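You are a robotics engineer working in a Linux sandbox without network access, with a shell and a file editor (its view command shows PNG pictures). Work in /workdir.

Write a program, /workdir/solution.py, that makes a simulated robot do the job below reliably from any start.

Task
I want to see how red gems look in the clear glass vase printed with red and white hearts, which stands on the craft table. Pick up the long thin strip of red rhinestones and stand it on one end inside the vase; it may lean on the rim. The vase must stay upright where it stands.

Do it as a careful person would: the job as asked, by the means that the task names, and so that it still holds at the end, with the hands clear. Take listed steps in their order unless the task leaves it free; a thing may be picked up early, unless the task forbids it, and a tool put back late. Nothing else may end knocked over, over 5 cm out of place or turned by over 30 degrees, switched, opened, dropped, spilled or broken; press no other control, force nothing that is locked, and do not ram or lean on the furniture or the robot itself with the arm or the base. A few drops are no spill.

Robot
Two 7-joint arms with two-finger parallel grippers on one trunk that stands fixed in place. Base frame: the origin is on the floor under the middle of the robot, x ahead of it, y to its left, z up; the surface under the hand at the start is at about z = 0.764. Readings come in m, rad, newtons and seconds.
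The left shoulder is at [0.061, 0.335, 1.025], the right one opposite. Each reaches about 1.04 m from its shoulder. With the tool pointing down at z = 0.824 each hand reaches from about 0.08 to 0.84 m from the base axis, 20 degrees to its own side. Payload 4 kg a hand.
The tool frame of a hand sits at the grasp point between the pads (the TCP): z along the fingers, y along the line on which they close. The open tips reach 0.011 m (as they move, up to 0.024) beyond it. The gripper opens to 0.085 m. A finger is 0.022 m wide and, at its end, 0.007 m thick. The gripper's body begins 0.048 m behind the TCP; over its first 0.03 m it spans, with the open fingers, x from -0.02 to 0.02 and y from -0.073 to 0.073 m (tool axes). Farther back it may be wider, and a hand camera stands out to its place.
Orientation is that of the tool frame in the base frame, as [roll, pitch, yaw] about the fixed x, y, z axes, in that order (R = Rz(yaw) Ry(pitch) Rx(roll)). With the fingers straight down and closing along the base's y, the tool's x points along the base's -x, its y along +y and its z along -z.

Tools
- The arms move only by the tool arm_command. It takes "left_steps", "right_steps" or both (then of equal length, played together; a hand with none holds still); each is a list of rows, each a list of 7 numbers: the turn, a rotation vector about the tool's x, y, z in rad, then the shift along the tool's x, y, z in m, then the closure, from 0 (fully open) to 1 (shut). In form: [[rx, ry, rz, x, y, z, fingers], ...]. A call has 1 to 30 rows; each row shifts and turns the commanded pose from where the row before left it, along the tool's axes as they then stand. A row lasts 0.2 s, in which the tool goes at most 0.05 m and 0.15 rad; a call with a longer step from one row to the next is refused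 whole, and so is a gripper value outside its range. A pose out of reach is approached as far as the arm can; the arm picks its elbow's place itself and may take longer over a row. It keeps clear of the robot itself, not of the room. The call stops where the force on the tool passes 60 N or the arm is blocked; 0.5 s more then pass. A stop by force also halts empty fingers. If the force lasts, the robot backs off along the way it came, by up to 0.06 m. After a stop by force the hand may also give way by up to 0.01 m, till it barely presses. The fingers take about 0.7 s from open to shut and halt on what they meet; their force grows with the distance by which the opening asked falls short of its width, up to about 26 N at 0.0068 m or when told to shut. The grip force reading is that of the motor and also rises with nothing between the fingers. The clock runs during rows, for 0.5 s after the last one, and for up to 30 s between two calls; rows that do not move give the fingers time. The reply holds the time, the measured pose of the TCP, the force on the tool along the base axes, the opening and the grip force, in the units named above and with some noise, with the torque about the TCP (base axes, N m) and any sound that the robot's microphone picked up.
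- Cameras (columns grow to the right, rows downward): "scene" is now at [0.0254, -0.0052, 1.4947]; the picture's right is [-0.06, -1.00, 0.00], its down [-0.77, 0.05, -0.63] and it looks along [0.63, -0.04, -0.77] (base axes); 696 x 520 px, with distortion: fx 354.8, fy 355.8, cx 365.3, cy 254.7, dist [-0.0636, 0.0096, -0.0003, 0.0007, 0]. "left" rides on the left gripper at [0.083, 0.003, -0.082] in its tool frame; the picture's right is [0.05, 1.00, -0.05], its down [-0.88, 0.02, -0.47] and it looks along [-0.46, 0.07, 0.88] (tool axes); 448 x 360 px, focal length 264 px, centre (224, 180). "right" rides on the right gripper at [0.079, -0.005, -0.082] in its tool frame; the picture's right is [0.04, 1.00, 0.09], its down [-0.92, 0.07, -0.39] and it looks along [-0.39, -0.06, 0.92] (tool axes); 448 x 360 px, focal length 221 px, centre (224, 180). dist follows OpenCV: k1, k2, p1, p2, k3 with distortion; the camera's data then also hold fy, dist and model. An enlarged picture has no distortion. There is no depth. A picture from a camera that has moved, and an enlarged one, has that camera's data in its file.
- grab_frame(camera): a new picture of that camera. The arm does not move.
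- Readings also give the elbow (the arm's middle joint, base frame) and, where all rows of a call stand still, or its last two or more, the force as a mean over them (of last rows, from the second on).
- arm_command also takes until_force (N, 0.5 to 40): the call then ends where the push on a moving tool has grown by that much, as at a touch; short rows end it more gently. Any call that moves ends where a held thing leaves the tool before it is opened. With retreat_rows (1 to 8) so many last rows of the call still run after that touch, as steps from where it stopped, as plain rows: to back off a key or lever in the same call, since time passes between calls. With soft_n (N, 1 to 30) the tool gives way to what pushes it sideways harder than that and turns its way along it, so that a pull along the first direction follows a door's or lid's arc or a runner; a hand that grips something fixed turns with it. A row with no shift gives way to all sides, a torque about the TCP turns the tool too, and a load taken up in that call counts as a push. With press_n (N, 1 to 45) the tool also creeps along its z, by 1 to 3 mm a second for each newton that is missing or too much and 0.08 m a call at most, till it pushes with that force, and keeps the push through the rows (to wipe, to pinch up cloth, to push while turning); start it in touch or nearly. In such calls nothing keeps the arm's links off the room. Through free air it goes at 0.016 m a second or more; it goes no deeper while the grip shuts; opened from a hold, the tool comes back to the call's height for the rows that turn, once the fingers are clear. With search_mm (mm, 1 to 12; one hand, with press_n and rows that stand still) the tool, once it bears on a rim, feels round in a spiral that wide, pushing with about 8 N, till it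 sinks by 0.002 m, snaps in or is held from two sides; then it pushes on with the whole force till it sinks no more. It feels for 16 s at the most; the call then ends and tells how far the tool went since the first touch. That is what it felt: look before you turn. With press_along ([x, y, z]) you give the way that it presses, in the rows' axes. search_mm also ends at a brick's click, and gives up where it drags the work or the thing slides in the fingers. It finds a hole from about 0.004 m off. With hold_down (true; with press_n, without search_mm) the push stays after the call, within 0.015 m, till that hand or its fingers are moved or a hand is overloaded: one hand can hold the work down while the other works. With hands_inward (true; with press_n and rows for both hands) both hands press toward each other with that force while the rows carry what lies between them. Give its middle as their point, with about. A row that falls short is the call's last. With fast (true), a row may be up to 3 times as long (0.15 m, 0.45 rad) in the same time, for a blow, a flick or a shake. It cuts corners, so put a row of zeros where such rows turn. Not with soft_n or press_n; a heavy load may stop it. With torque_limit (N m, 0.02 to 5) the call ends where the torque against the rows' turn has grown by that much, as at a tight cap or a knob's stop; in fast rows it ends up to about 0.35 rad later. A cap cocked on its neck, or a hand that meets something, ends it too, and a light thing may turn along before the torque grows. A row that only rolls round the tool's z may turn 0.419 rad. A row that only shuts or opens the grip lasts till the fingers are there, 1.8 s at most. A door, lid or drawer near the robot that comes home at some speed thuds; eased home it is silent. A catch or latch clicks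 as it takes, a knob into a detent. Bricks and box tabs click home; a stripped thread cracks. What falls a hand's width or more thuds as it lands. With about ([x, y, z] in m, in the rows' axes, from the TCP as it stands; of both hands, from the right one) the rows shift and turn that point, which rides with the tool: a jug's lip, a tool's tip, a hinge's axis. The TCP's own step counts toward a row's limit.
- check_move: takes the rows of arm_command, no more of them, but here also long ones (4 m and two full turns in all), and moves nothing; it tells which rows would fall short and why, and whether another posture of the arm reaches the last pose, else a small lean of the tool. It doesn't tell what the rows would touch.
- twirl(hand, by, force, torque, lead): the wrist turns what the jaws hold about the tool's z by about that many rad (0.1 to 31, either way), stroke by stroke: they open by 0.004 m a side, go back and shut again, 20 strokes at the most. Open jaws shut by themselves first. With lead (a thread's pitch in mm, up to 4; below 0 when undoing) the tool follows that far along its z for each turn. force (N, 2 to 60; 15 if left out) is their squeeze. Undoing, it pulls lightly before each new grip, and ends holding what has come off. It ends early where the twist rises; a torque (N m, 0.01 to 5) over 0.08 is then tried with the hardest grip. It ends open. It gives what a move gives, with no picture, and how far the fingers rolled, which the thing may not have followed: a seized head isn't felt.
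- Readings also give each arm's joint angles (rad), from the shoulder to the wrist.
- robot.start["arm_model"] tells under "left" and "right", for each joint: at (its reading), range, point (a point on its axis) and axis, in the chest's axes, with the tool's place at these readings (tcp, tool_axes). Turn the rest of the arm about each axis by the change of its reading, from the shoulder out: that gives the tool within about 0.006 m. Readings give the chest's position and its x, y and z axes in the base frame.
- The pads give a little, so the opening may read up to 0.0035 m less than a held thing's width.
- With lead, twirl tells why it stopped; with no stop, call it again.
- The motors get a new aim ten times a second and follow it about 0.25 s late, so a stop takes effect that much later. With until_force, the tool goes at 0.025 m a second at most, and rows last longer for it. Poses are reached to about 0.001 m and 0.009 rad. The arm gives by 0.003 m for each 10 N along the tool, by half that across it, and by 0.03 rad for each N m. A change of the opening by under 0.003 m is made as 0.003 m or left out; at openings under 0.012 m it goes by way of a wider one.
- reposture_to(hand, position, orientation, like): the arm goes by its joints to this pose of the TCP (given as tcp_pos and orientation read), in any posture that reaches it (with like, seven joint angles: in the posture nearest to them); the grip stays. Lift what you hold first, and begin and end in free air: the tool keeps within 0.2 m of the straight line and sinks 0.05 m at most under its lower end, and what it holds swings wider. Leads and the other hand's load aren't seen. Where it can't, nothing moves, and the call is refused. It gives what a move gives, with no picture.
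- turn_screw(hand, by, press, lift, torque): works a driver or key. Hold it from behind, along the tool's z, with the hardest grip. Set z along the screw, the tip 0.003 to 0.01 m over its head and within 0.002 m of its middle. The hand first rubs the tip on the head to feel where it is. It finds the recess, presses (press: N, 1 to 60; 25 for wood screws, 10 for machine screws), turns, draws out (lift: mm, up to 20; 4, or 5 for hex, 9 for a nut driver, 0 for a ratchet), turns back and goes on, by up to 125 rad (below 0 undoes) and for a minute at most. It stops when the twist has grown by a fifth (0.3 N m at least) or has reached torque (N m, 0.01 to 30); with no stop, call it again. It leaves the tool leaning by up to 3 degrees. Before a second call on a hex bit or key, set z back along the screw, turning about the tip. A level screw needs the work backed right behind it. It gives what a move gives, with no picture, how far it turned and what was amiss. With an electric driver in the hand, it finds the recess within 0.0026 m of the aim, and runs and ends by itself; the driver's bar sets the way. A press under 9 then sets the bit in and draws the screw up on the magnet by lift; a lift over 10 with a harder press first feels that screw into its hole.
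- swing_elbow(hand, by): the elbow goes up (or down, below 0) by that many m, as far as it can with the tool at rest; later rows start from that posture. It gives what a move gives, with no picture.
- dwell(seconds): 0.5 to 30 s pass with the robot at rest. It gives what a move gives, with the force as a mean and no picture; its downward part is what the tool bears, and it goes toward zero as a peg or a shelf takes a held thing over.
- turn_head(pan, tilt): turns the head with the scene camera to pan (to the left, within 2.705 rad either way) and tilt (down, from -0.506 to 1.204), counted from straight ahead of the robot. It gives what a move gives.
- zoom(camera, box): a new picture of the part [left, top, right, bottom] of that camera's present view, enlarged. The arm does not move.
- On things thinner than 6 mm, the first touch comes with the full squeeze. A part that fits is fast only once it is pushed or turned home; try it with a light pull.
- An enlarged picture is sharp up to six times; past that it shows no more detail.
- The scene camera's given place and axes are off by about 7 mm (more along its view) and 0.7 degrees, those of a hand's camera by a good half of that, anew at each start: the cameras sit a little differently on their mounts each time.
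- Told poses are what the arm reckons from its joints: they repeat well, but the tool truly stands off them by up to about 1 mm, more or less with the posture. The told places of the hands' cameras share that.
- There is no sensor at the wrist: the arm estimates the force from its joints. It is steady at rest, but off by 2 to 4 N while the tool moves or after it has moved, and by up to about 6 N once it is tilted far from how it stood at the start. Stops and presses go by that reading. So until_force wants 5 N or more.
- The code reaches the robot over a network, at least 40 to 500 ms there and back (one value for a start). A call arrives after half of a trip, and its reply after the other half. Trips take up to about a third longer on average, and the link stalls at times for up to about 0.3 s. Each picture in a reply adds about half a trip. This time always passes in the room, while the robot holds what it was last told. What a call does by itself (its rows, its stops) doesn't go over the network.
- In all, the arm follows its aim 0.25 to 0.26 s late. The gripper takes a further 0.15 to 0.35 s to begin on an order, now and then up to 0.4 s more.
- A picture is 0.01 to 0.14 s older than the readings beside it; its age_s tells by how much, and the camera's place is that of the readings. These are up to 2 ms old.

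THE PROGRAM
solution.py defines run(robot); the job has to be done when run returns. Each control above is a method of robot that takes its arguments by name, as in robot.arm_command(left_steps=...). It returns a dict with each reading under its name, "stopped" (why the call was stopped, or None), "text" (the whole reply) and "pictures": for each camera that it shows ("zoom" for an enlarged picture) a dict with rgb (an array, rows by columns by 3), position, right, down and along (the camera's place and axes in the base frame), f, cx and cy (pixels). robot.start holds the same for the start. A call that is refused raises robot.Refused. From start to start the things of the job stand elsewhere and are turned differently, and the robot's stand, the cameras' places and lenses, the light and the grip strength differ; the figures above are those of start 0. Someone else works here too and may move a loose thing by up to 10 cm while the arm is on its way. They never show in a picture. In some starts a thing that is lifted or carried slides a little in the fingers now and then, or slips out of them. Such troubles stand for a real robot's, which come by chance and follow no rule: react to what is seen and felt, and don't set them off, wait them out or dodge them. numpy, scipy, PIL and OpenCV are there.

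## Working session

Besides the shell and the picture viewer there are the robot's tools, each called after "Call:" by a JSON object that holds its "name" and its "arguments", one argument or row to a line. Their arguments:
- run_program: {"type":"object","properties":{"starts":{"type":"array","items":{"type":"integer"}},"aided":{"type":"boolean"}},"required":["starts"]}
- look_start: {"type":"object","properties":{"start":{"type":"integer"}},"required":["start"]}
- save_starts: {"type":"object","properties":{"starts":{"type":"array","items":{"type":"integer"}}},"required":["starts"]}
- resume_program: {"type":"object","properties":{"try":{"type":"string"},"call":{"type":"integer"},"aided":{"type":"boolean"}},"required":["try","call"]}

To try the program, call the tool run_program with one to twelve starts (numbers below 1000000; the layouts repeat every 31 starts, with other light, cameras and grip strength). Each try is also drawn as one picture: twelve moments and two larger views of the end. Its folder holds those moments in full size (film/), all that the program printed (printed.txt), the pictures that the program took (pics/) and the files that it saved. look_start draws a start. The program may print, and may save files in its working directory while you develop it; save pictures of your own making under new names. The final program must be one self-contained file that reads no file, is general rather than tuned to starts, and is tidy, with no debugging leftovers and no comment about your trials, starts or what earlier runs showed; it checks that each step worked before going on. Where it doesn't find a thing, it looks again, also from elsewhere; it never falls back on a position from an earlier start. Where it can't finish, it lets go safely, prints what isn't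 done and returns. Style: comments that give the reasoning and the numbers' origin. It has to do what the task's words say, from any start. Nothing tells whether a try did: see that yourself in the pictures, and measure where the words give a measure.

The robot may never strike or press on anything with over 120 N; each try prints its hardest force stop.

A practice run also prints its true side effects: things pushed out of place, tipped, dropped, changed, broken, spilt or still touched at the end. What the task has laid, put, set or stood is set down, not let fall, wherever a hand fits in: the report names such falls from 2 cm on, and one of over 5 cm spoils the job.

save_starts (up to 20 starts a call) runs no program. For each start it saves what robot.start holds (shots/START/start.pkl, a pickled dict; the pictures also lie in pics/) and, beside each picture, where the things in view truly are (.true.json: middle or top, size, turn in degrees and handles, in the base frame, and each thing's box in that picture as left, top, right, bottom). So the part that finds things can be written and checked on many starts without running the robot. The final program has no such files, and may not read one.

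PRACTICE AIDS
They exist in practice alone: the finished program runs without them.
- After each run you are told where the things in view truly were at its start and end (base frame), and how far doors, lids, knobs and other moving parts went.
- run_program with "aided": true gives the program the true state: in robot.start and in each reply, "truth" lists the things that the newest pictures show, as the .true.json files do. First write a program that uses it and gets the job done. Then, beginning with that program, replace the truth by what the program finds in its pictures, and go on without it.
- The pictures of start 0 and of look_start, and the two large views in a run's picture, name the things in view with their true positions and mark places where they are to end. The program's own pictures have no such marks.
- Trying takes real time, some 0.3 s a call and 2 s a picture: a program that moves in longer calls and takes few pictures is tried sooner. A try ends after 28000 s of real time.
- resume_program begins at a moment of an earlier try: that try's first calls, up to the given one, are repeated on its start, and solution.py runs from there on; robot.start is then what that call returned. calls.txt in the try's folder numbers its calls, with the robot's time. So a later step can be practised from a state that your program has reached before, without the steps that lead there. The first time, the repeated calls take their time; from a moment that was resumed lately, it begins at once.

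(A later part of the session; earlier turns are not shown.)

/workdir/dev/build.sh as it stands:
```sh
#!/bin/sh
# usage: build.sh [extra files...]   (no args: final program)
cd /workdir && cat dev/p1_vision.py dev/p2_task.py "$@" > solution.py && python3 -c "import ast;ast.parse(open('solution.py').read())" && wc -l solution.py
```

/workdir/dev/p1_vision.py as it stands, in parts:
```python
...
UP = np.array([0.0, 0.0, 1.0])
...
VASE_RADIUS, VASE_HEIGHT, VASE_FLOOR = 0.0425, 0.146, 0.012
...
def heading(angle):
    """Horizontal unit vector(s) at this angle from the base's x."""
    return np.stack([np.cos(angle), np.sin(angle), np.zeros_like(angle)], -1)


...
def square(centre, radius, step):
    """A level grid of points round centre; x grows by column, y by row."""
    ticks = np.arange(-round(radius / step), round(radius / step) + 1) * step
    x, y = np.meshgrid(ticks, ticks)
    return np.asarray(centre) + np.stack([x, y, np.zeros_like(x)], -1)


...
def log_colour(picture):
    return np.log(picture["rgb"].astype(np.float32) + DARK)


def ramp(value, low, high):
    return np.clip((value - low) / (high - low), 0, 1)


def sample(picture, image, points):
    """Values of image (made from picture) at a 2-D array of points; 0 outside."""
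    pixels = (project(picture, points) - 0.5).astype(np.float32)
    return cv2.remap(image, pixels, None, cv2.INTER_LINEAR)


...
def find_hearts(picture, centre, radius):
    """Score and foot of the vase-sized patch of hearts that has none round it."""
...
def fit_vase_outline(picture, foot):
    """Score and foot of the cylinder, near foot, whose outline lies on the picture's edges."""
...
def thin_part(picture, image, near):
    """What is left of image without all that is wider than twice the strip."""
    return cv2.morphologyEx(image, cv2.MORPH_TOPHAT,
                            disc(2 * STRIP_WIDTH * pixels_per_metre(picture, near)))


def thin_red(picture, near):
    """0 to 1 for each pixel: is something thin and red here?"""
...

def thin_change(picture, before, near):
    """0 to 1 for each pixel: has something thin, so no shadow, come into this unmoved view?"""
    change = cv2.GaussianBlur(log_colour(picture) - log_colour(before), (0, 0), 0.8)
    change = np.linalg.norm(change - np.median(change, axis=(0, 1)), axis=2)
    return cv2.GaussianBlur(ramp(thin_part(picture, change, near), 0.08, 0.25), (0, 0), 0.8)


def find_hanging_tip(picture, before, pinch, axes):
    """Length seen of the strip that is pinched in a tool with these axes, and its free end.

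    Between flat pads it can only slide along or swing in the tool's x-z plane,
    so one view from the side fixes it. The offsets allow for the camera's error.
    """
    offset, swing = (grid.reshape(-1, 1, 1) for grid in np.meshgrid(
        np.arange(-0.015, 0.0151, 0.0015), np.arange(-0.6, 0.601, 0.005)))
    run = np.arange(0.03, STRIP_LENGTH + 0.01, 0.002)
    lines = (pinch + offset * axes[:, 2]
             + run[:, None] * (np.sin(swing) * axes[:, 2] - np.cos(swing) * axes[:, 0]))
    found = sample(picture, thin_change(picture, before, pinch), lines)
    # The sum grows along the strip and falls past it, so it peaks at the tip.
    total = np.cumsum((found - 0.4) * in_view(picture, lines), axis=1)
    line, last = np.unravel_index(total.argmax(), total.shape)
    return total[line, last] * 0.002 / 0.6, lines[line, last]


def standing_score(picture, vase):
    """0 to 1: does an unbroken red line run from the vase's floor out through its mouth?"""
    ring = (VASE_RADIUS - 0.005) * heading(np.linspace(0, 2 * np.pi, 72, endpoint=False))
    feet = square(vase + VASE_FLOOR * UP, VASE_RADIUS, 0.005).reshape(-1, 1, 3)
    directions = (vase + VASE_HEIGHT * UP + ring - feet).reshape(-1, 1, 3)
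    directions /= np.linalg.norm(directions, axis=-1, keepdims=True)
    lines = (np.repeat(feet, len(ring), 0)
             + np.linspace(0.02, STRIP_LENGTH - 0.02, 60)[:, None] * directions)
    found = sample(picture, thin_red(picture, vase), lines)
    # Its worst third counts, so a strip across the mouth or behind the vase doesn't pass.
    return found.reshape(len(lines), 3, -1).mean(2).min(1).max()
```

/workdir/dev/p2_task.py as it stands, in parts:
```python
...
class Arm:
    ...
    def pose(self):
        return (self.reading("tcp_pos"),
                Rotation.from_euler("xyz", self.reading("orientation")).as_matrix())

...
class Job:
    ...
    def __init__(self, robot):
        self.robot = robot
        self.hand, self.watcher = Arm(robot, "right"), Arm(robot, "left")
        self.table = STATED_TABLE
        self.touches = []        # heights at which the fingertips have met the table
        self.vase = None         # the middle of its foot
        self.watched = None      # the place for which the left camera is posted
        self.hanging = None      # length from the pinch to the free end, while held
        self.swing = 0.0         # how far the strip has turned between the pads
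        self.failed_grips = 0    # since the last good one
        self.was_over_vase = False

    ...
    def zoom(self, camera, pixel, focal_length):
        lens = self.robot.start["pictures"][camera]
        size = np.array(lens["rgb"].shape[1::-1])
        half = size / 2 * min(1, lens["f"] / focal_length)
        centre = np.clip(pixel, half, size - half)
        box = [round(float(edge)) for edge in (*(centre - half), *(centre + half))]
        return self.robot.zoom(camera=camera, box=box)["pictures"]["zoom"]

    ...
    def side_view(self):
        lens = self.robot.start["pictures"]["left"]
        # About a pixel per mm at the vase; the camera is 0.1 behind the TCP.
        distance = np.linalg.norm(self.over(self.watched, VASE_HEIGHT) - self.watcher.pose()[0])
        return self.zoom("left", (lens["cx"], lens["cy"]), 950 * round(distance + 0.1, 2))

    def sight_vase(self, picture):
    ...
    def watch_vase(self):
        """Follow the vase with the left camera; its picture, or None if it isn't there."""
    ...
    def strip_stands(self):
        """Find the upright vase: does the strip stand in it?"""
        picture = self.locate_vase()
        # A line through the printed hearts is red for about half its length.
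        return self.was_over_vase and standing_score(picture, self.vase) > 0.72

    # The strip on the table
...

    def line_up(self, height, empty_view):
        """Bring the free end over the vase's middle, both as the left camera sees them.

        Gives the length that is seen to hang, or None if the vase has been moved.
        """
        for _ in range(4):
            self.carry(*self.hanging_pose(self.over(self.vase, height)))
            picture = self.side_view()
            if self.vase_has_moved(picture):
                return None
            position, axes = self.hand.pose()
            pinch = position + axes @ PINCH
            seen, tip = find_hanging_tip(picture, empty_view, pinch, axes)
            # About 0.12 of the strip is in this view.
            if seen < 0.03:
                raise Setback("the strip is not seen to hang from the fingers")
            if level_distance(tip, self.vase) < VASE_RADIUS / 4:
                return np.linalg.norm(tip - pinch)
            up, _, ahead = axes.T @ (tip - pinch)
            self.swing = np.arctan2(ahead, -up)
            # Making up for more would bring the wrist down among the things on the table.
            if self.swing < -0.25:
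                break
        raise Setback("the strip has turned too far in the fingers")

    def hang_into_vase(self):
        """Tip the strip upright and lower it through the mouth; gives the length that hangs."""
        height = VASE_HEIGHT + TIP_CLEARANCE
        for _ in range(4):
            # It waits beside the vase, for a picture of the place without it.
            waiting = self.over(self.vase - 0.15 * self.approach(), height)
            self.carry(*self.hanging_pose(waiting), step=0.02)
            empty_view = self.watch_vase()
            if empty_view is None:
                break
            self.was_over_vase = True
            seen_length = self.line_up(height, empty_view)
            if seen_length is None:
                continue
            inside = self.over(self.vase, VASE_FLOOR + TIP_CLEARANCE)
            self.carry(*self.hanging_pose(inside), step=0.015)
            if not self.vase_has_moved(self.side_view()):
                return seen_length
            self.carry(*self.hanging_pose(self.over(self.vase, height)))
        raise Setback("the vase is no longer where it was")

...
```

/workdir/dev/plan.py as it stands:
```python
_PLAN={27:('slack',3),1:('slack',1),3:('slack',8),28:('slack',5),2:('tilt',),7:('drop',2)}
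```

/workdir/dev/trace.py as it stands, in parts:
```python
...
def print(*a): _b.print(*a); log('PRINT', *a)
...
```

View /workdir/runs/022_start148/film.png

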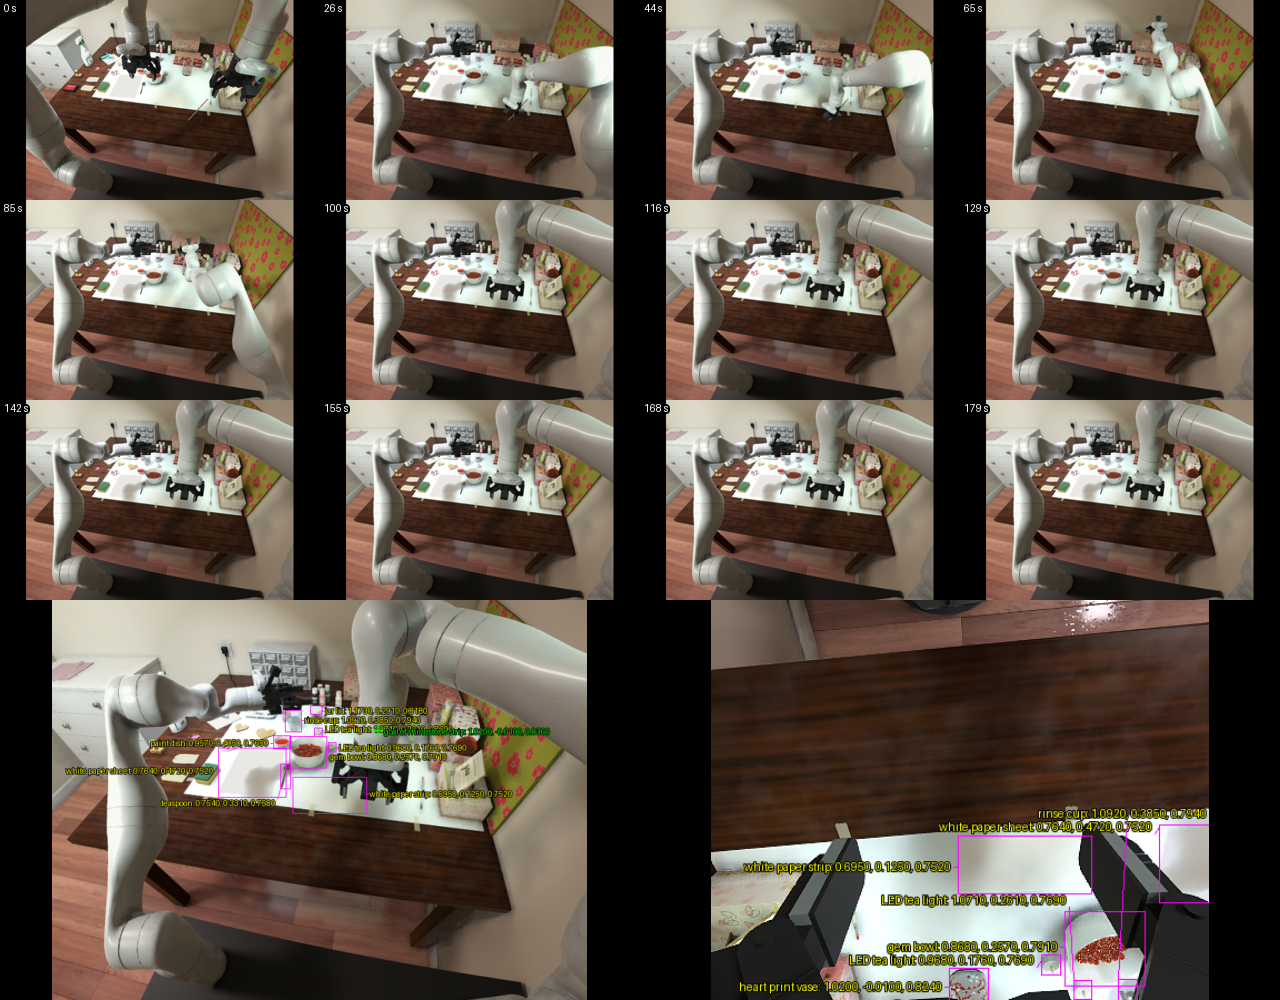

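View /workdir/runs/022_start153/film.png

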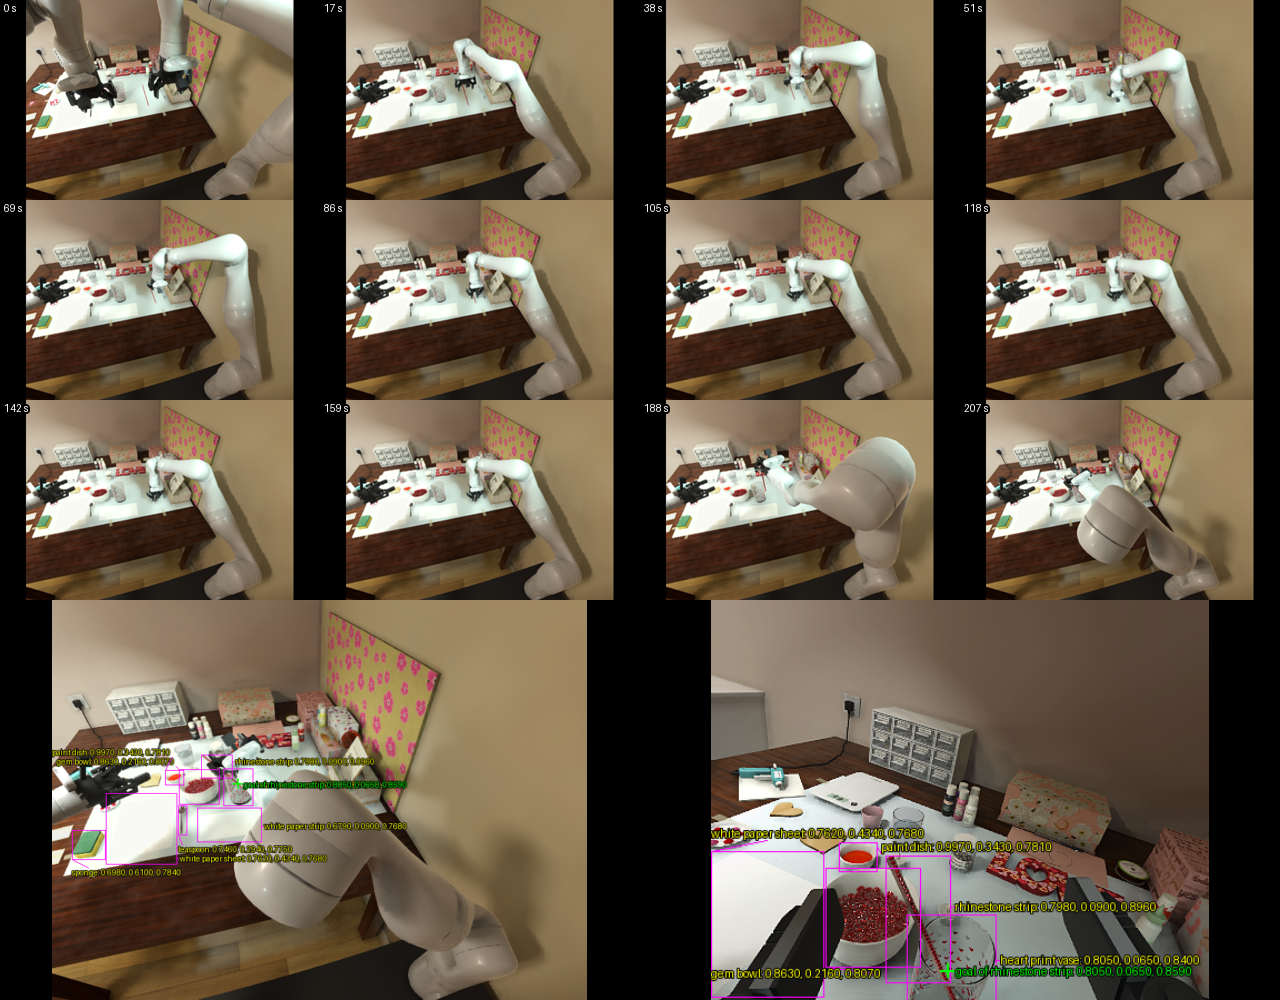

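```bash
cd /workdir && ls runs/022_start148 runs/022_start148/pics | head -120 | tr '\n' ' '; echo; cut -c1-150 runs/022_start148/calls.txt | sed -n 1,50p; cat mont.py
```

```text
runs/022_start148: calls.txt film film.png pics printed.txt solution.py  runs/022_start148/pics: 000_left.json 000_left.png 000_right.json 000_right.png 000_scene.json 000_scene.png 001_zoom.json 001_zoom.png 002_left.json 002_left.png 005_zoom.json 005_zoom.png 006_right.json 006_right.png 010_right.json 010_right.png 014_right.json 014_right.png 017_right.json 017_right.png 038_zoom.json 038_zoom.png 041_zoom.json 041_zoom.png 043_zoom.json 043_zoom.png 052_zoom.json 052_zoom.png 053_zoom.json 053_zoom.png 054_right.json 054_right.png 055_scene.json 055_scene.png 058_right.json 058_right.png 059_scene.json 059_scene.png 061_right.json 061_right.png 062_scene.json 062_scene.png 063_zoom.json 063_zoom.png 064_right.json 064_right.png 065_scene.json 065_scene.png 067_right.json 067_right.png 068_scene.json 068_scene.png 070_right.json 070_right.png 071_scene.json 071_scene.png 072_zoom.json 072_zoom.png 073_right.json 073_right.png 074_scene.json 074_scene.png 076_right.json 076_right.png 077_scene.json 077_scene.png 079_right.json 079_right.png 080_scene.json 080_scene.png 081_zoom.json 081_zoom.png 082_right.json 082_right.png 083_scene.json 083_scene.png 085_right.json 085_right.png 086_scene.json 086_scene.png 088_right.json 088_right.png 089_scene.json 089_scene.png 090_zoom.json 090_zoom.png 091_right.json 091_right.png 092_scene.json 092_scene.png 094_right.json 094_right.png 095_scene.json 095_scene.png 097_right.json 097_right.png 098_scene.json 098_scene.png 099_zoom.json 099_zoom.png 100_right.json 100_right.png 101_scene.json 101_scene.png 103_right.json 103_right.png 104_scene.json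 104_scene.png 106_right.json 106_right.png 107_scene.json 
1 0.2 s zoom
2 0.7 s grab_frame
3 12.5 s reposture_to
4 12.8 s zoom
5 13.2 s grab_frame
6 16.7 s reposture_to
7 18.6 s arm_command
8 18.9 s grab_frame
9 21.7 s arm_command
10 26.1 s arm_command
11 26.3 s grab_frame
12 32.0 s arm_command
13 32.2 s grab_frame
14 34.5 s arm_command
15 35.5 s arm_command
16 36.4 s arm_command
17 38.3 s arm_command
18 40.2 s arm_command
19 41.1 s arm_command
20 42.1 s arm_command
21 44.2 s arm_command
22 46.7 s arm_command
23 47.6 s arm_command
24 48.6 s arm_command
25 50.3 s arm_command
26 52.2 s arm_command
27 55.1 s arm_command
28 57.8 s arm_command
29 62.3 s arm_command
30 62.5 s zoom
31 64.9 s arm_command
32 65.1 s zoom
33 68.0 s arm_command
34 68.2 s zoom
35 73.2 s arm_command
36 74.2 s arm_command
37 76.3 s arm_command
38 79.0 s arm_command
39 81.3 s arm_command
40 82.5 s arm_command
41 82.7 s zoom
42 83.2 s zoom
43 83.7 s grab_frame
44 84.8 s grab_frame
45 94.1 s reposture_to
46 94.3 s grab_frame
47 95.3 s grab_frame
48 99.1 s reposture_to
49 99.3 s grab_frame
50 100.4 s grab_frame
import sys,cv2,numpy as np
def mont(ims,cols,out):
    h=max(i.shape[0] for i in ims); w=max(i.shape[1] for i in ims)
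    rows=(len(ims)+cols-1)//cols
    M=np.zeros((rows*h,cols*w,3),np.uint8)
    for k,i in enumerate(ims):
        M[k//cols*h:k//cols*h+i.shape[0],k%cols*w:k%cols*w+i.shape[1]]=i
    cv2.imwrite(out,M)
if __name__=='__main__':
    ims=[]
    for f in sys.argv[3:]:
        i=cv2.imread(f); cv2.putText(i,f[-40:],(4,14),0,0.45,(0,255,255),1); ims.append(i)
    mont(ims,int(sys.argv[2]),sys.argv[1])
```

```bash
cd /workdir/runs/022_start148/pics && python3 /workdir/mont.py /tmp/m148.png 3 038_zoom.png 041_zoom.png 043_zoom.png 052_zoom.png 063_zoom.png $(ls *_zoom.png | tail -1); cd ../../022_start153; ls pics/*.png | tr '\n' ' '; cut -c1-150 calls.txt | awk '{printf "%s:%s:%s  ",$1,$2,substr($4,1,3)}'; cd pics; python3 /workdir/mont.py /tmp/m153.png 4 $(ls *_right.png)
```

```text
pics/000_left.png pics/000_right.png pics/000_scene.png pics/001_zoom.png pics/002_left.png pics/005_zoom.png pics/006_right.png pics/010_right.png pics/014_right.png pics/019_zoom.png pics/020_right.png pics/024_right.png pics/028_right.png pics/030_right.png pics/051_right.png pics/055_right.png pics/059_right.png pics/061_right.png pics/139_zoom.png pics/141_zoom.png pics/143_zoom.png pics/151_zoom.png 1:0.1:zoo  2:0.5:gra  3:10.6:rep  4:10.7:zoo  5:11.0:gra  6:14.3:rep  7:16.7:arm  8:16.8:gra  9:19.5:arm  10:23.7:arm  11:23.8:gra  12:25.6:arm  13:27.9:arm  14:30.3:arm  15:30.4:zoo  16:30.7:gra  17:34.7:rep  18:37.9:arm  19:38.0:gra  20:41.3:arm  21:45.5:arm  22:45.6:gra  23:49.2:arm  24:49.3:gra  25:51.5:arm  26:52.3:arm  27:53.1:arm  28:54.9:arm  29:57.2:arm  30:58.6:arm  31:59.4:arm  32:60.2:arm  33:61.1:arm  34:62.7:arm  35:63.5:arm  36:65.2:arm  37:67.4:arm  38:69.2:arm  39:71.5:arm  40:73.9:arm  41:74.0:gra  42:77.3:rep  43:79.5:arm  44:79.6:gra  45:82.2:arm  46:86.4:arm  47:86.5:gra  48:91.0:arm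  49:91.1:gra  50:93.8:arm  51:94.6:arm  52:95.4:arm  53:97.4:arm  54:99.5:arm  55:100.3:arm  56:101.1:arm  57:103.1:arm  58:105.1:arm  59:106.0:arm  60:106.8:arm  61:108.6:arm  62:110.6:arm  63:111.4:arm  64:112.2:arm  65:114.2:arm  66:116.1:arm  67:116.9:arm  68:117.7:arm  69:119.8:arm  70:121.8:arm  71:122.6:arm  72:123.4:arm  73:125.5:arm  74:127.5:arm  75:128.3:arm  76:129.1:arm  77:131.1:arm  78:133.2:arm  79:134.0:arm  80:134.8:arm  81:136.6:arm  82:138.4:arm  83:139.2:arm  84:140.1:arm  85:142.3:arm  86:144.1:arm  87:144.9:arm  88:145.7:arm  89:147.7:arm  90:149.8:arm  91:150.6:arm  92:151.4:arm  93:153.4:arm  94:155.4:arm  95:156.2:arm  96:157.1:arm  97:158.9:arm  98:160.7:arm  99:161.5:arm  100:162.3:arm  101:164.1:arm  102:166.1:arm  103:166.9:arm  104:167.8:arm  105:169.6:arm  106:171.9:arm  107:172.7:arm  108:173.5:arm  109:175.1:arm  110:178.4:arm  111:181.4:arm  112:184.4:arm  113:188.2:arm  114:188.3:zoo  115:190.6:arm  116:190.7:zoo  117:193.3:arm  118:193.4:zoo  119:198.6:arm  120:199.4:arm  121:201.4:arm  122:203.8:arm  123:205.8:arm  124:206.8:arm  125:206.9:zoo  
```

View /tmp/m148.png

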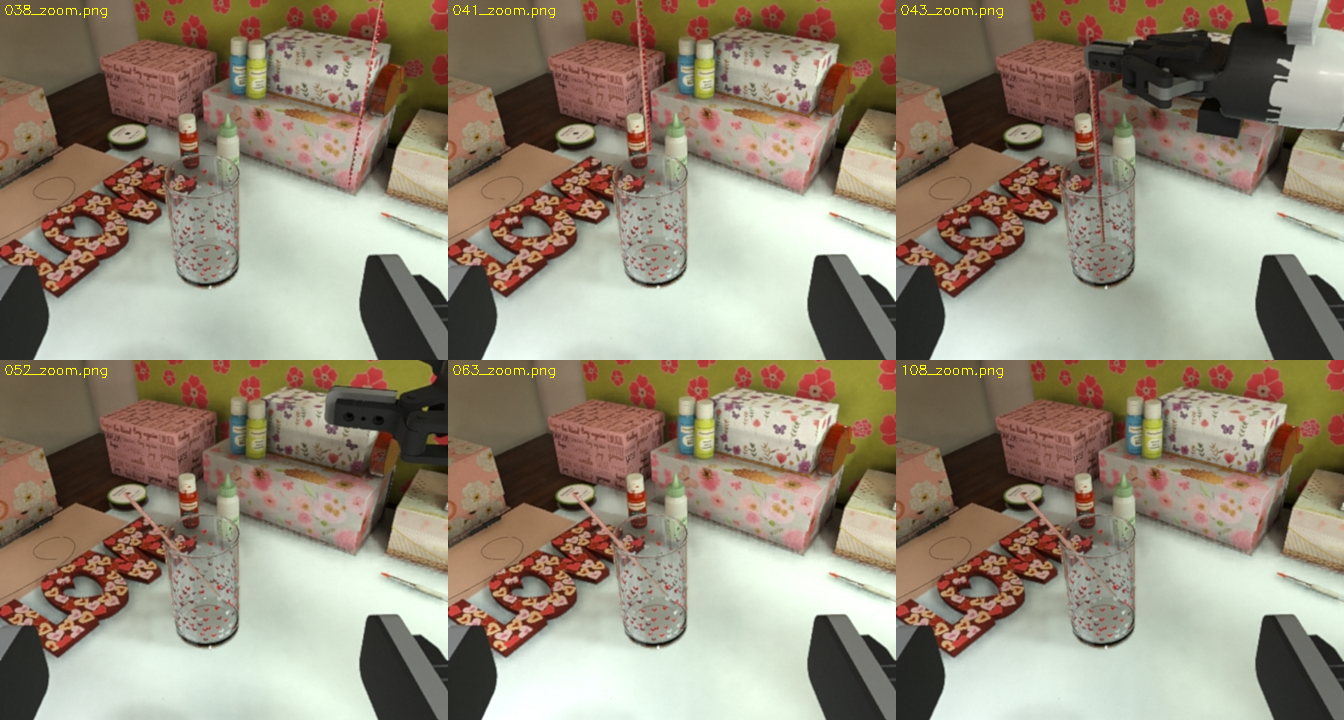

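View /tmp/m153.png

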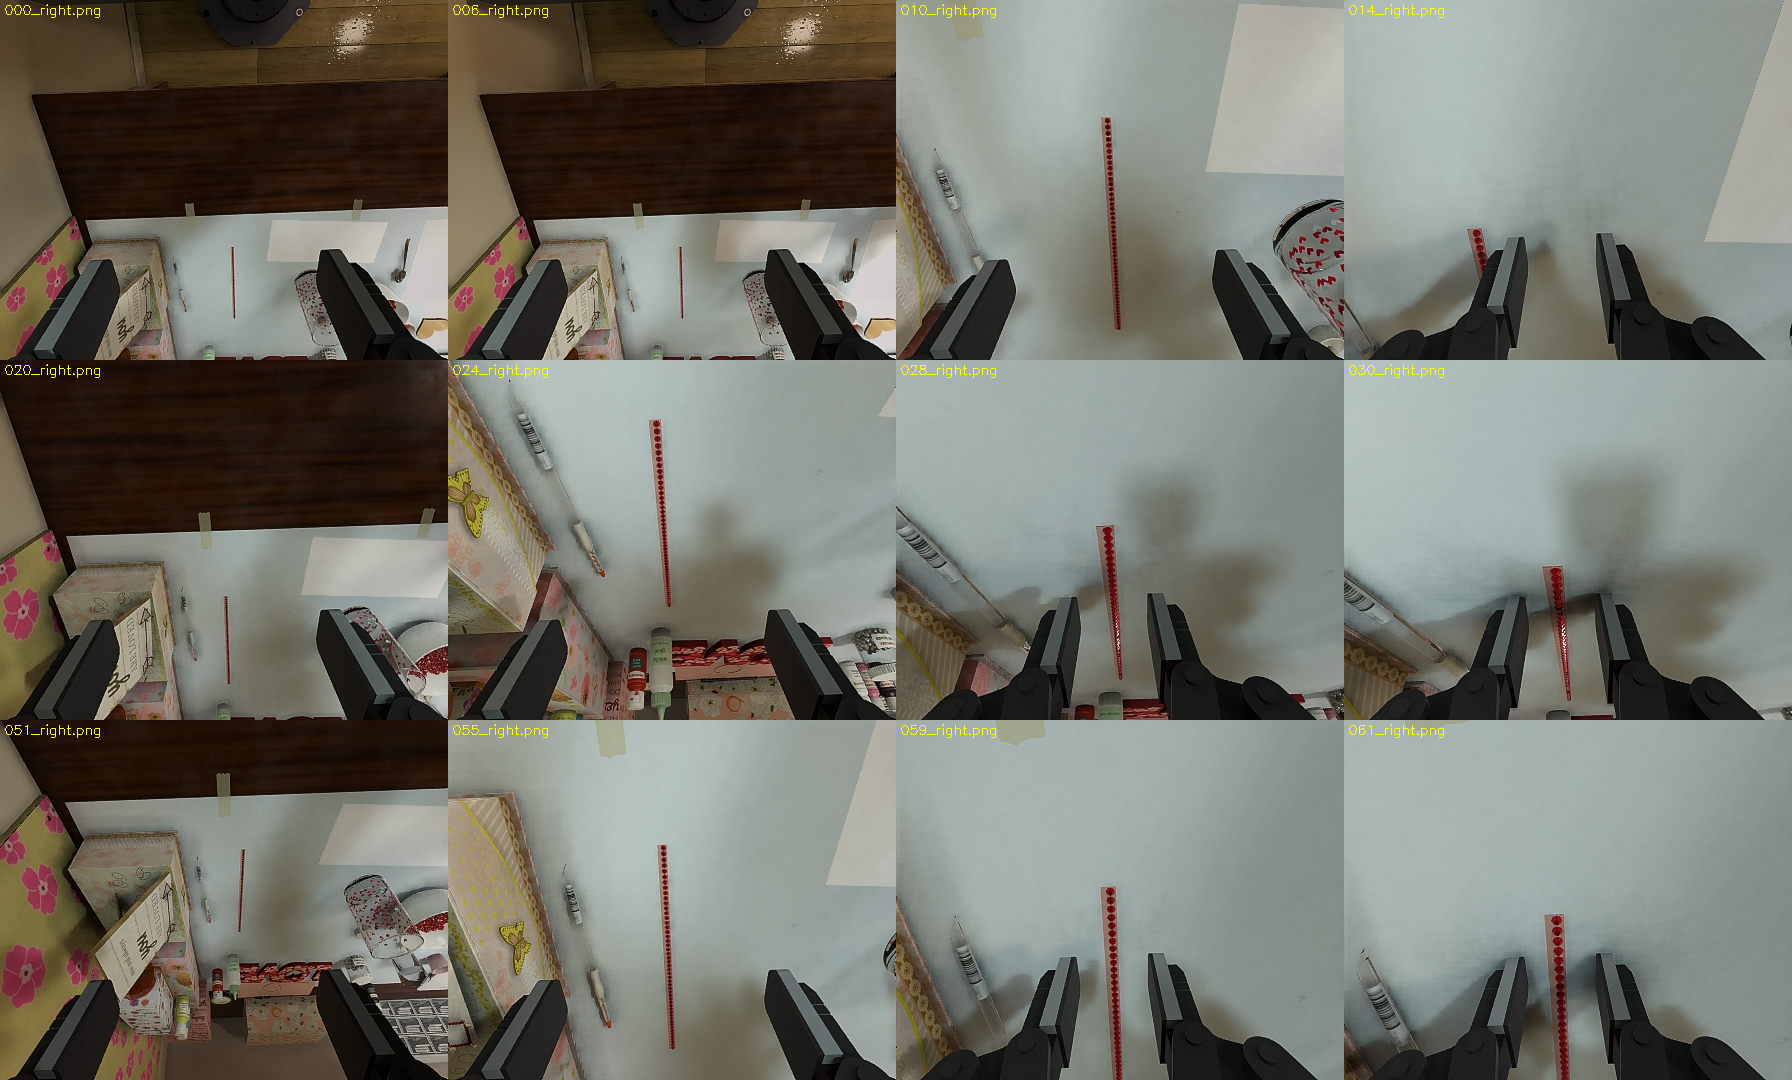

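```bash
cd /workdir && cat dev/data.py | head -40; cat > dev/test_st4.py <<'E'
import sys,glob,json,numpy as np,cv2,re
sys.path.insert(0,'/workdir/dev')
import p1_vision as V
from multiprocessing import Pool
def load(f):
    d=json.load(open(f[:-4]+'.json')); p={k:(np.array(v) if isinstance(v,list) else v) for k,v in d.items()}
    p['rgb']=cv2.imread(f)[...,::-1].copy(); return p
def score(picture,img,vase):
    ring=(V.VASE_RADIUS-0.005)*V.heading(np.linspace(0,2*np.pi,72,endpoint=False))
    feet=V.square(vase+V.VASE_FLOOR*V.UP,V.VASE_RADIUS,0.005).reshape(-1,1,3)
    d=(vase+V.VASE_HEIGHT*V.UP+ring-feet).reshape(-1,1,3); d/=np.linalg.norm(d,axis=-1,keepdims=True)
    lines=np.repeat(feet,len(ring),0)+np.linspace(0.02,0.24,60)[:,None]*d
    return V.sample(picture,img,lines).reshape(len(lines),3,-1).mean(2).min(1).max()
def one(d):
    z=[load(f) for f in sorted(glob.glob(d+'/pics/*_zoom.png'))]
    z=[p for p in z if p['position'][2]<1.4]
    if len(z)!=5 and '148' not in d: return None
    first,empty,over,inside,end=z[:5]
    t=(0.764+0.146-first['position'][2])/first['along'][2]; c=first['position']+t*first['along']; c[2]=0.76
    _,foot=V.find_hearts(first,c,0.15); _,foot=V.fit_vase_outline(first,foot)
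    out=[]
    for p in (end,over,first):
        r=V.thin_red(p,foot); ch=V.thin_change(p,empty,foot)
        out+=[score(p,r,foot),score(p,ch,foot),score(p,np.maximum(r,ch),foot)]
    return d.split('/')[-1],out
if __name__=='__main__':
    print(json.load(open(glob.glob('/workdir/runs/022_start148/pics/052_zoom.json')[0])).keys())
    ds=sorted(glob.glob('/workdir/runs/01[6-9]_*')+glob.glob('/workdir/runs/02*'))
    for r in Pool(4).map(one,ds):
        if r: print('%-14s'%r[0],' | '.join(' '.join('%.2f'%x for x in r[1][i:i+3]) for i in (0,3,6)))
E
python3 dev/test_st4.py
```

```text
import pickle,glob,cv2,sys,numpy as np
sys.path.insert(0,'/workdir')
from mont import mont
def load(tags,pat='runs/009_*'):
    for d in sorted(glob.glob('/workdir/'+pat),key=lambda s:int(s.split('start')[-1])):
        for e in pickle.load(open(d+'/data.pkl','rb')):
            if e['tag'] in tags: e['run']=d.split('start')[-1]; yield e
def bgr(p): return np.ascontiguousarray(p['rgb'][...,::-1])
import json
def from_file(f):
    j=json.load(open(f[:-4]+'.json')); p={k:(np.array(v) if isinstance(v,list) else v) for k,v in j.items()}
    p['rgb']=cv2.imread(f)[...,::-1].copy(); return p
def wash(p,k=.65,b=.8):
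    a=p['rgb'].astype(np.float32); g=a.mean(2,keepdims=True); a=cv2.GaussianBlur(g+k*(a-g),(0,0),b)+np.random.default_rng(0).normal(0,1.5,a.shape)
    return dict(p,rgb=np.clip(a,0,255).astype(np.uint8))
dict_keys(['position', 'right', 'down', 'along', 'f', 'cx', 'cy', 'age_s'])
016_start124   1.00 0.97 1.00 | 0.44 0.04 0.45 | 0.42 0.35 0.50
016_start125   1.00 0.95 1.00 | 0.41 0.01 0.42 | 0.42 0.14 0.46
016_start126   1.00 0.96 1.00 | 0.48 0.03 0.48 | 0.42 0.35 0.52
016_start127   1.00 0.97 1.00 | 0.40 0.05 0.40 | 0.36 0.07 0.36
016_start128   1.00 0.94 1.00 | 0.42 0.05 0.42 | 0.48 0.43 0.53
016_start129   0.99 0.93 0.99 | 0.69 0.06 0.69 | 0.73 0.43 0.77
016_start130   1.00 0.96 1.00 | 0.45 0.08 0.45 | 0.45 0.13 0.45
016_start131   1.00 0.95 1.00 | 0.55 0.09 0.55 | 0.55 0.34 0.63
016_start132   1.00 0.90 1.00 | 0.50 0.04 0.50 | 0.54 0.50 0.67
016_start133   1.00 0.98 1.00 | 0.48 0.04 0.48 | 0.51 0.74 0.87
016_start135   1.00 0.91 1.00 | 0.53 0.04 0.54 | 0.43 0.32 0.55
017_start17    1.00 0.72 1.00 | 0.34 0.05 0.37 | 0.28 0.01 0.28
017_start19    0.93 0.93 1.00 | 0.66 0.11 0.67 | 0.68 0.74 0.92
017_start20    1.00 0.99 1.00 | 0.55 0.08 0.55 | 0.46 0.12 0.47
018_start21    0.95 0.91 0.98 | 0.56 0.03 0.57 | 0.55 0.13 0.57
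018_start25    0.98 0.93 1.00 | 0.53 0.03 0.53 | 0.53 0.31 0.63
018_start27    0.94 0.92 0.98 | 0.53 0.07 0.53 | 0.53 0.32 0.55
018_start29    1.00 0.91 1.00 | 0.47 0.09 0.47 | 0.55 0.31 0.58
018_start30    1.00 0.84 1.00 | 0.39 0.04 0.41 | 0.35 0.09 0.36
019_start27    0.88 0.86 0.96 | 0.49 0.05 0.49 | 0.54 0.37 0.55
019_start58    0.95 0.92 0.97 | 0.56 0.09 0.59 | 0.69 0.66 0.79
020_start0     1.00 0.89 1.00 | 0.39 0.04 0.39 | 0.34 0.06 0.35
020_start2     1.00 0.97 1.00 | 0.47 0.05 0.49 | 0.42 0.33 0.51
020_start27    0.88 0.85 0.95 | 0.51 0.08 0.51 | 0.60 0.07 0.60
020_start4     1.00 0.92 1.00 | 0.39 0.18 0.39 | 0.39 0.07 0.40
020_start59    1.00 0.94 1.00 | 0.65 0.07 0.67 | 0.65 0.75 0.83
021_start33    1.00 0.93 1.00 | 0.55 0.07 0.55 | 0.58 0.28 0.72
022_start140   1.00 0.98 1.00 | 0.60 0.17 0.64 | 0.61 0.52 0.77
022_start141   1.00 0.97 1.00 | 0.44 0.03 0.44 | 0.44 0.03 0.44
022_start142   1.00 0.97 1.00 | 0.40 0.02 0.40 | 0.39 0.27 0.42
022_start145   1.00 0.91 1.00 | 0.59 0.14 0.60 | 0.57 0.13 0.57
022_start146   1.00 0.85 1.00 | 0.43 0.24 0.52 | 0.47 0.46 0.59
022_start148   0.56 0.38 0.78 | 0.49 0.09 0.51 | 0.52 0.31 0.55
022_start151   1.00 0.97 1.00 | 0.68 0.19 0.69 | 0.69 0.38 0.81
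022_start152   0.99 0.87 1.00 | 0.71 0.05 0.71 | 0.74 0.19 0.76
```

```bash
cd /workdir && python3 - <<'E'
s=open('dev/test_st4.py').read()
a=s.index("    for p in (end,over,first):"); b=s.index("    return d.split")
s=s[:a]+'''    for p in (end,over):
        c=cv2.GaussianBlur(V.log_colour(p)-V.log_colour(empty),(0,0),0.8)
        c=np.linalg.norm(c-np.median(c,axis=(0,1)),axis=2); t=V.thin_part(p,c,foot)
        out+=[score(p,cv2.GaussianBlur(V.ramp(t-k*np.median(t),lo,hi),(0,0),0.8),foot) for k,lo,hi in ((0,.08,.25),(0,.06,.18),(1,.04,.14))]
    out+=[np.median(t),0,0]
'''+s[b:]
s=s.replace("'/workdir/runs/01[6-9]_*'","'/workdir/runs/01[1-9]_*'")
open('dev/test_st5.py','w').write(s)
E
python3 dev/test_st5.py | tail -n +2 > /tmp/st5.txt; wc -l /tmp/st5.txt; sort -k2 -n /tmp/st5.txt | head -6; echo; sort -k8 -n /tmp/st5.txt | tail -6
```

```text
45 /tmp/st5.txt
022_start148   0.38 0.57 0.71 | 0.09 0.14 0.19 | 0.01 0.00 0.00
017_start17    0.72 0.87 0.91 | 0.05 0.08 0.12 | 0.01 0.00 0.00
011_start35    0.80 0.86 0.88 | 0.05 0.09 0.11 | 0.01 0.00 0.00
018_start30    0.84 0.91 0.93 | 0.04 0.07 0.08 | 0.02 0.00 0.00
020_start27    0.85 0.91 0.92 | 0.08 0.12 0.13 | 0.02 0.00 0.00
022_start146   0.85 0.89 0.91 | 0.24 0.32 0.35 | 0.01 0.00 0.00

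022_start148   0.38 0.57 0.71 | 0.09 0.14 0.19 | 0.01 0.00 0.00
022_start145   0.91 0.96 0.97 | 0.14 0.20 0.22 | 0.02 0.00 0.00
022_start140   0.98 0.99 0.99 | 0.17 0.26 0.26 | 0.03 0.00 0.00
020_start4     0.92 0.97 0.98 | 0.18 0.25 0.28 | 0.01 0.00 0.00
022_start146   0.85 0.89 0.91 | 0.24 0.32 0.35 | 0.01 0.00 0.00
022_start151   0.97 0.98 0.99 | 0.19 0.30 0.35 | 0.02 0.00 0.00
```

```bash
cd /workdir && cp dev/p1_vision.py dev/p1_vision.v2 && cp dev/p2_task.py dev/p2_task.v2 && python3 - <<'E'
def rep(a,b):
    global s
    assert s.count(a)==1,a
    s=s.replace(a,b)
p='dev/p1_vision.py'
s=open(p).read()
rep('''def thin_change(picture, before, near):
    """0 to 1 for each pixel: has something thin, so no shadow, come into this unmoved view?"""
''','''def thin_change(picture, before, near, contrast):
    """0 to 1 for each pixel: has something thin, so no shadow, come into this unmoved view?"""
''')
rep('''    return cv2.GaussianBlur(ramp(thin_part(picture, change, near), 0.08, 0.25), (0, 0), 0.8)
''','''    change = ramp(thin_part(picture, change, near), contrast / 3, contrast)
    return cv2.GaussianBlur(change, (0, 0), 0.8)
''')
rep('''    found = sample(picture, thin_change(picture, before, pinch), lines)
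''','''    # Its red edge differs from whatever is behind it by a quarter or more.
    found = sample(picture, thin_change(picture, before, pinch, 0.25), lines)
''')
rep('''def standing_score(picture, vase):
    """0 to 1: does an unbroken red line run from the vase's floor out through its mouth?"""
''','''def standing_score(picture, image, vase):
    """0 to 1: does an unbroken line in image run from the vase's floor out through its mouth?"""
''')
rep("found = sample(picture, thin_red(picture, vase), lines)","found = sample(picture, image, lines)")
open(p,'w').write(s)

p='dev/p2_task.py'
s=open(p).read()
rep('''        self.hanging = None      # length''','''        self.empty_view = None   # its picture from that post, without the strip
        self.hanging = None      # length''')
rep('''        self.watched = None
        go(''','''        self.watched = self.empty_view = None
        go(''')
rep('''np.linalg.norm(self.over(self.watched, VASE_HEIGHT) - self.watcher.pose()[0])
        return self.zoom("left", (lens["cx"], lens["cy"]), 950 * round(distance + 0.1, 2))
''','''np.linalg.norm(self.watched + VASE_HEIGHT * UP - self.watcher.pose()[0])
        return self.zoom("left", (lens["cx"], lens["cy"]), 950 * (distance + 0.1))
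''')
rep('''        # A line through the printed hearts is red for about half its length.
        return self.was_over_vase and standing_score(picture, self.vase) > 0.72
''','''        if self.empty_view is not None:
            # Even the strip's pale back differs from the white paper behind it by about 0.15.
            change = thin_change(picture, self.empty_view, self.vase, 0.15)
            if standing_score(picture, change, self.vase) > 0.55:
                return True
        # The printed hearts make a line red for up to three quarters of its length.
        return (self.was_over_vase
                and standing_score(picture, thin_red(picture, self.vase), self.vase) > 0.85)
''')
rep("def line_up(self, height, empty_view):","def line_up(self, height):")
rep("find_hanging_tip(picture, empty_view, pinch, axes)","find_hanging_tip(picture, self.empty_view, pinch, axes)")
rep('''            empty_view = self.watch_vase()
            if empty_view is None:
''','''            self.empty_view = self.watch_vase()
            if self.empty_view is None:
''')
rep("self.line_up(height, empty_view)","self.line_up(height)")
open(p,'w').write(s)
E
echo "_PLAN={12:('drop',5),5:('drop',6),3:('slack',8),10:('dropmove',6)}" > dev/plan.py
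dev/build.sh dev/trace.py dev/sab.py dev/plan.py
```

```text
1049 solution.py
```

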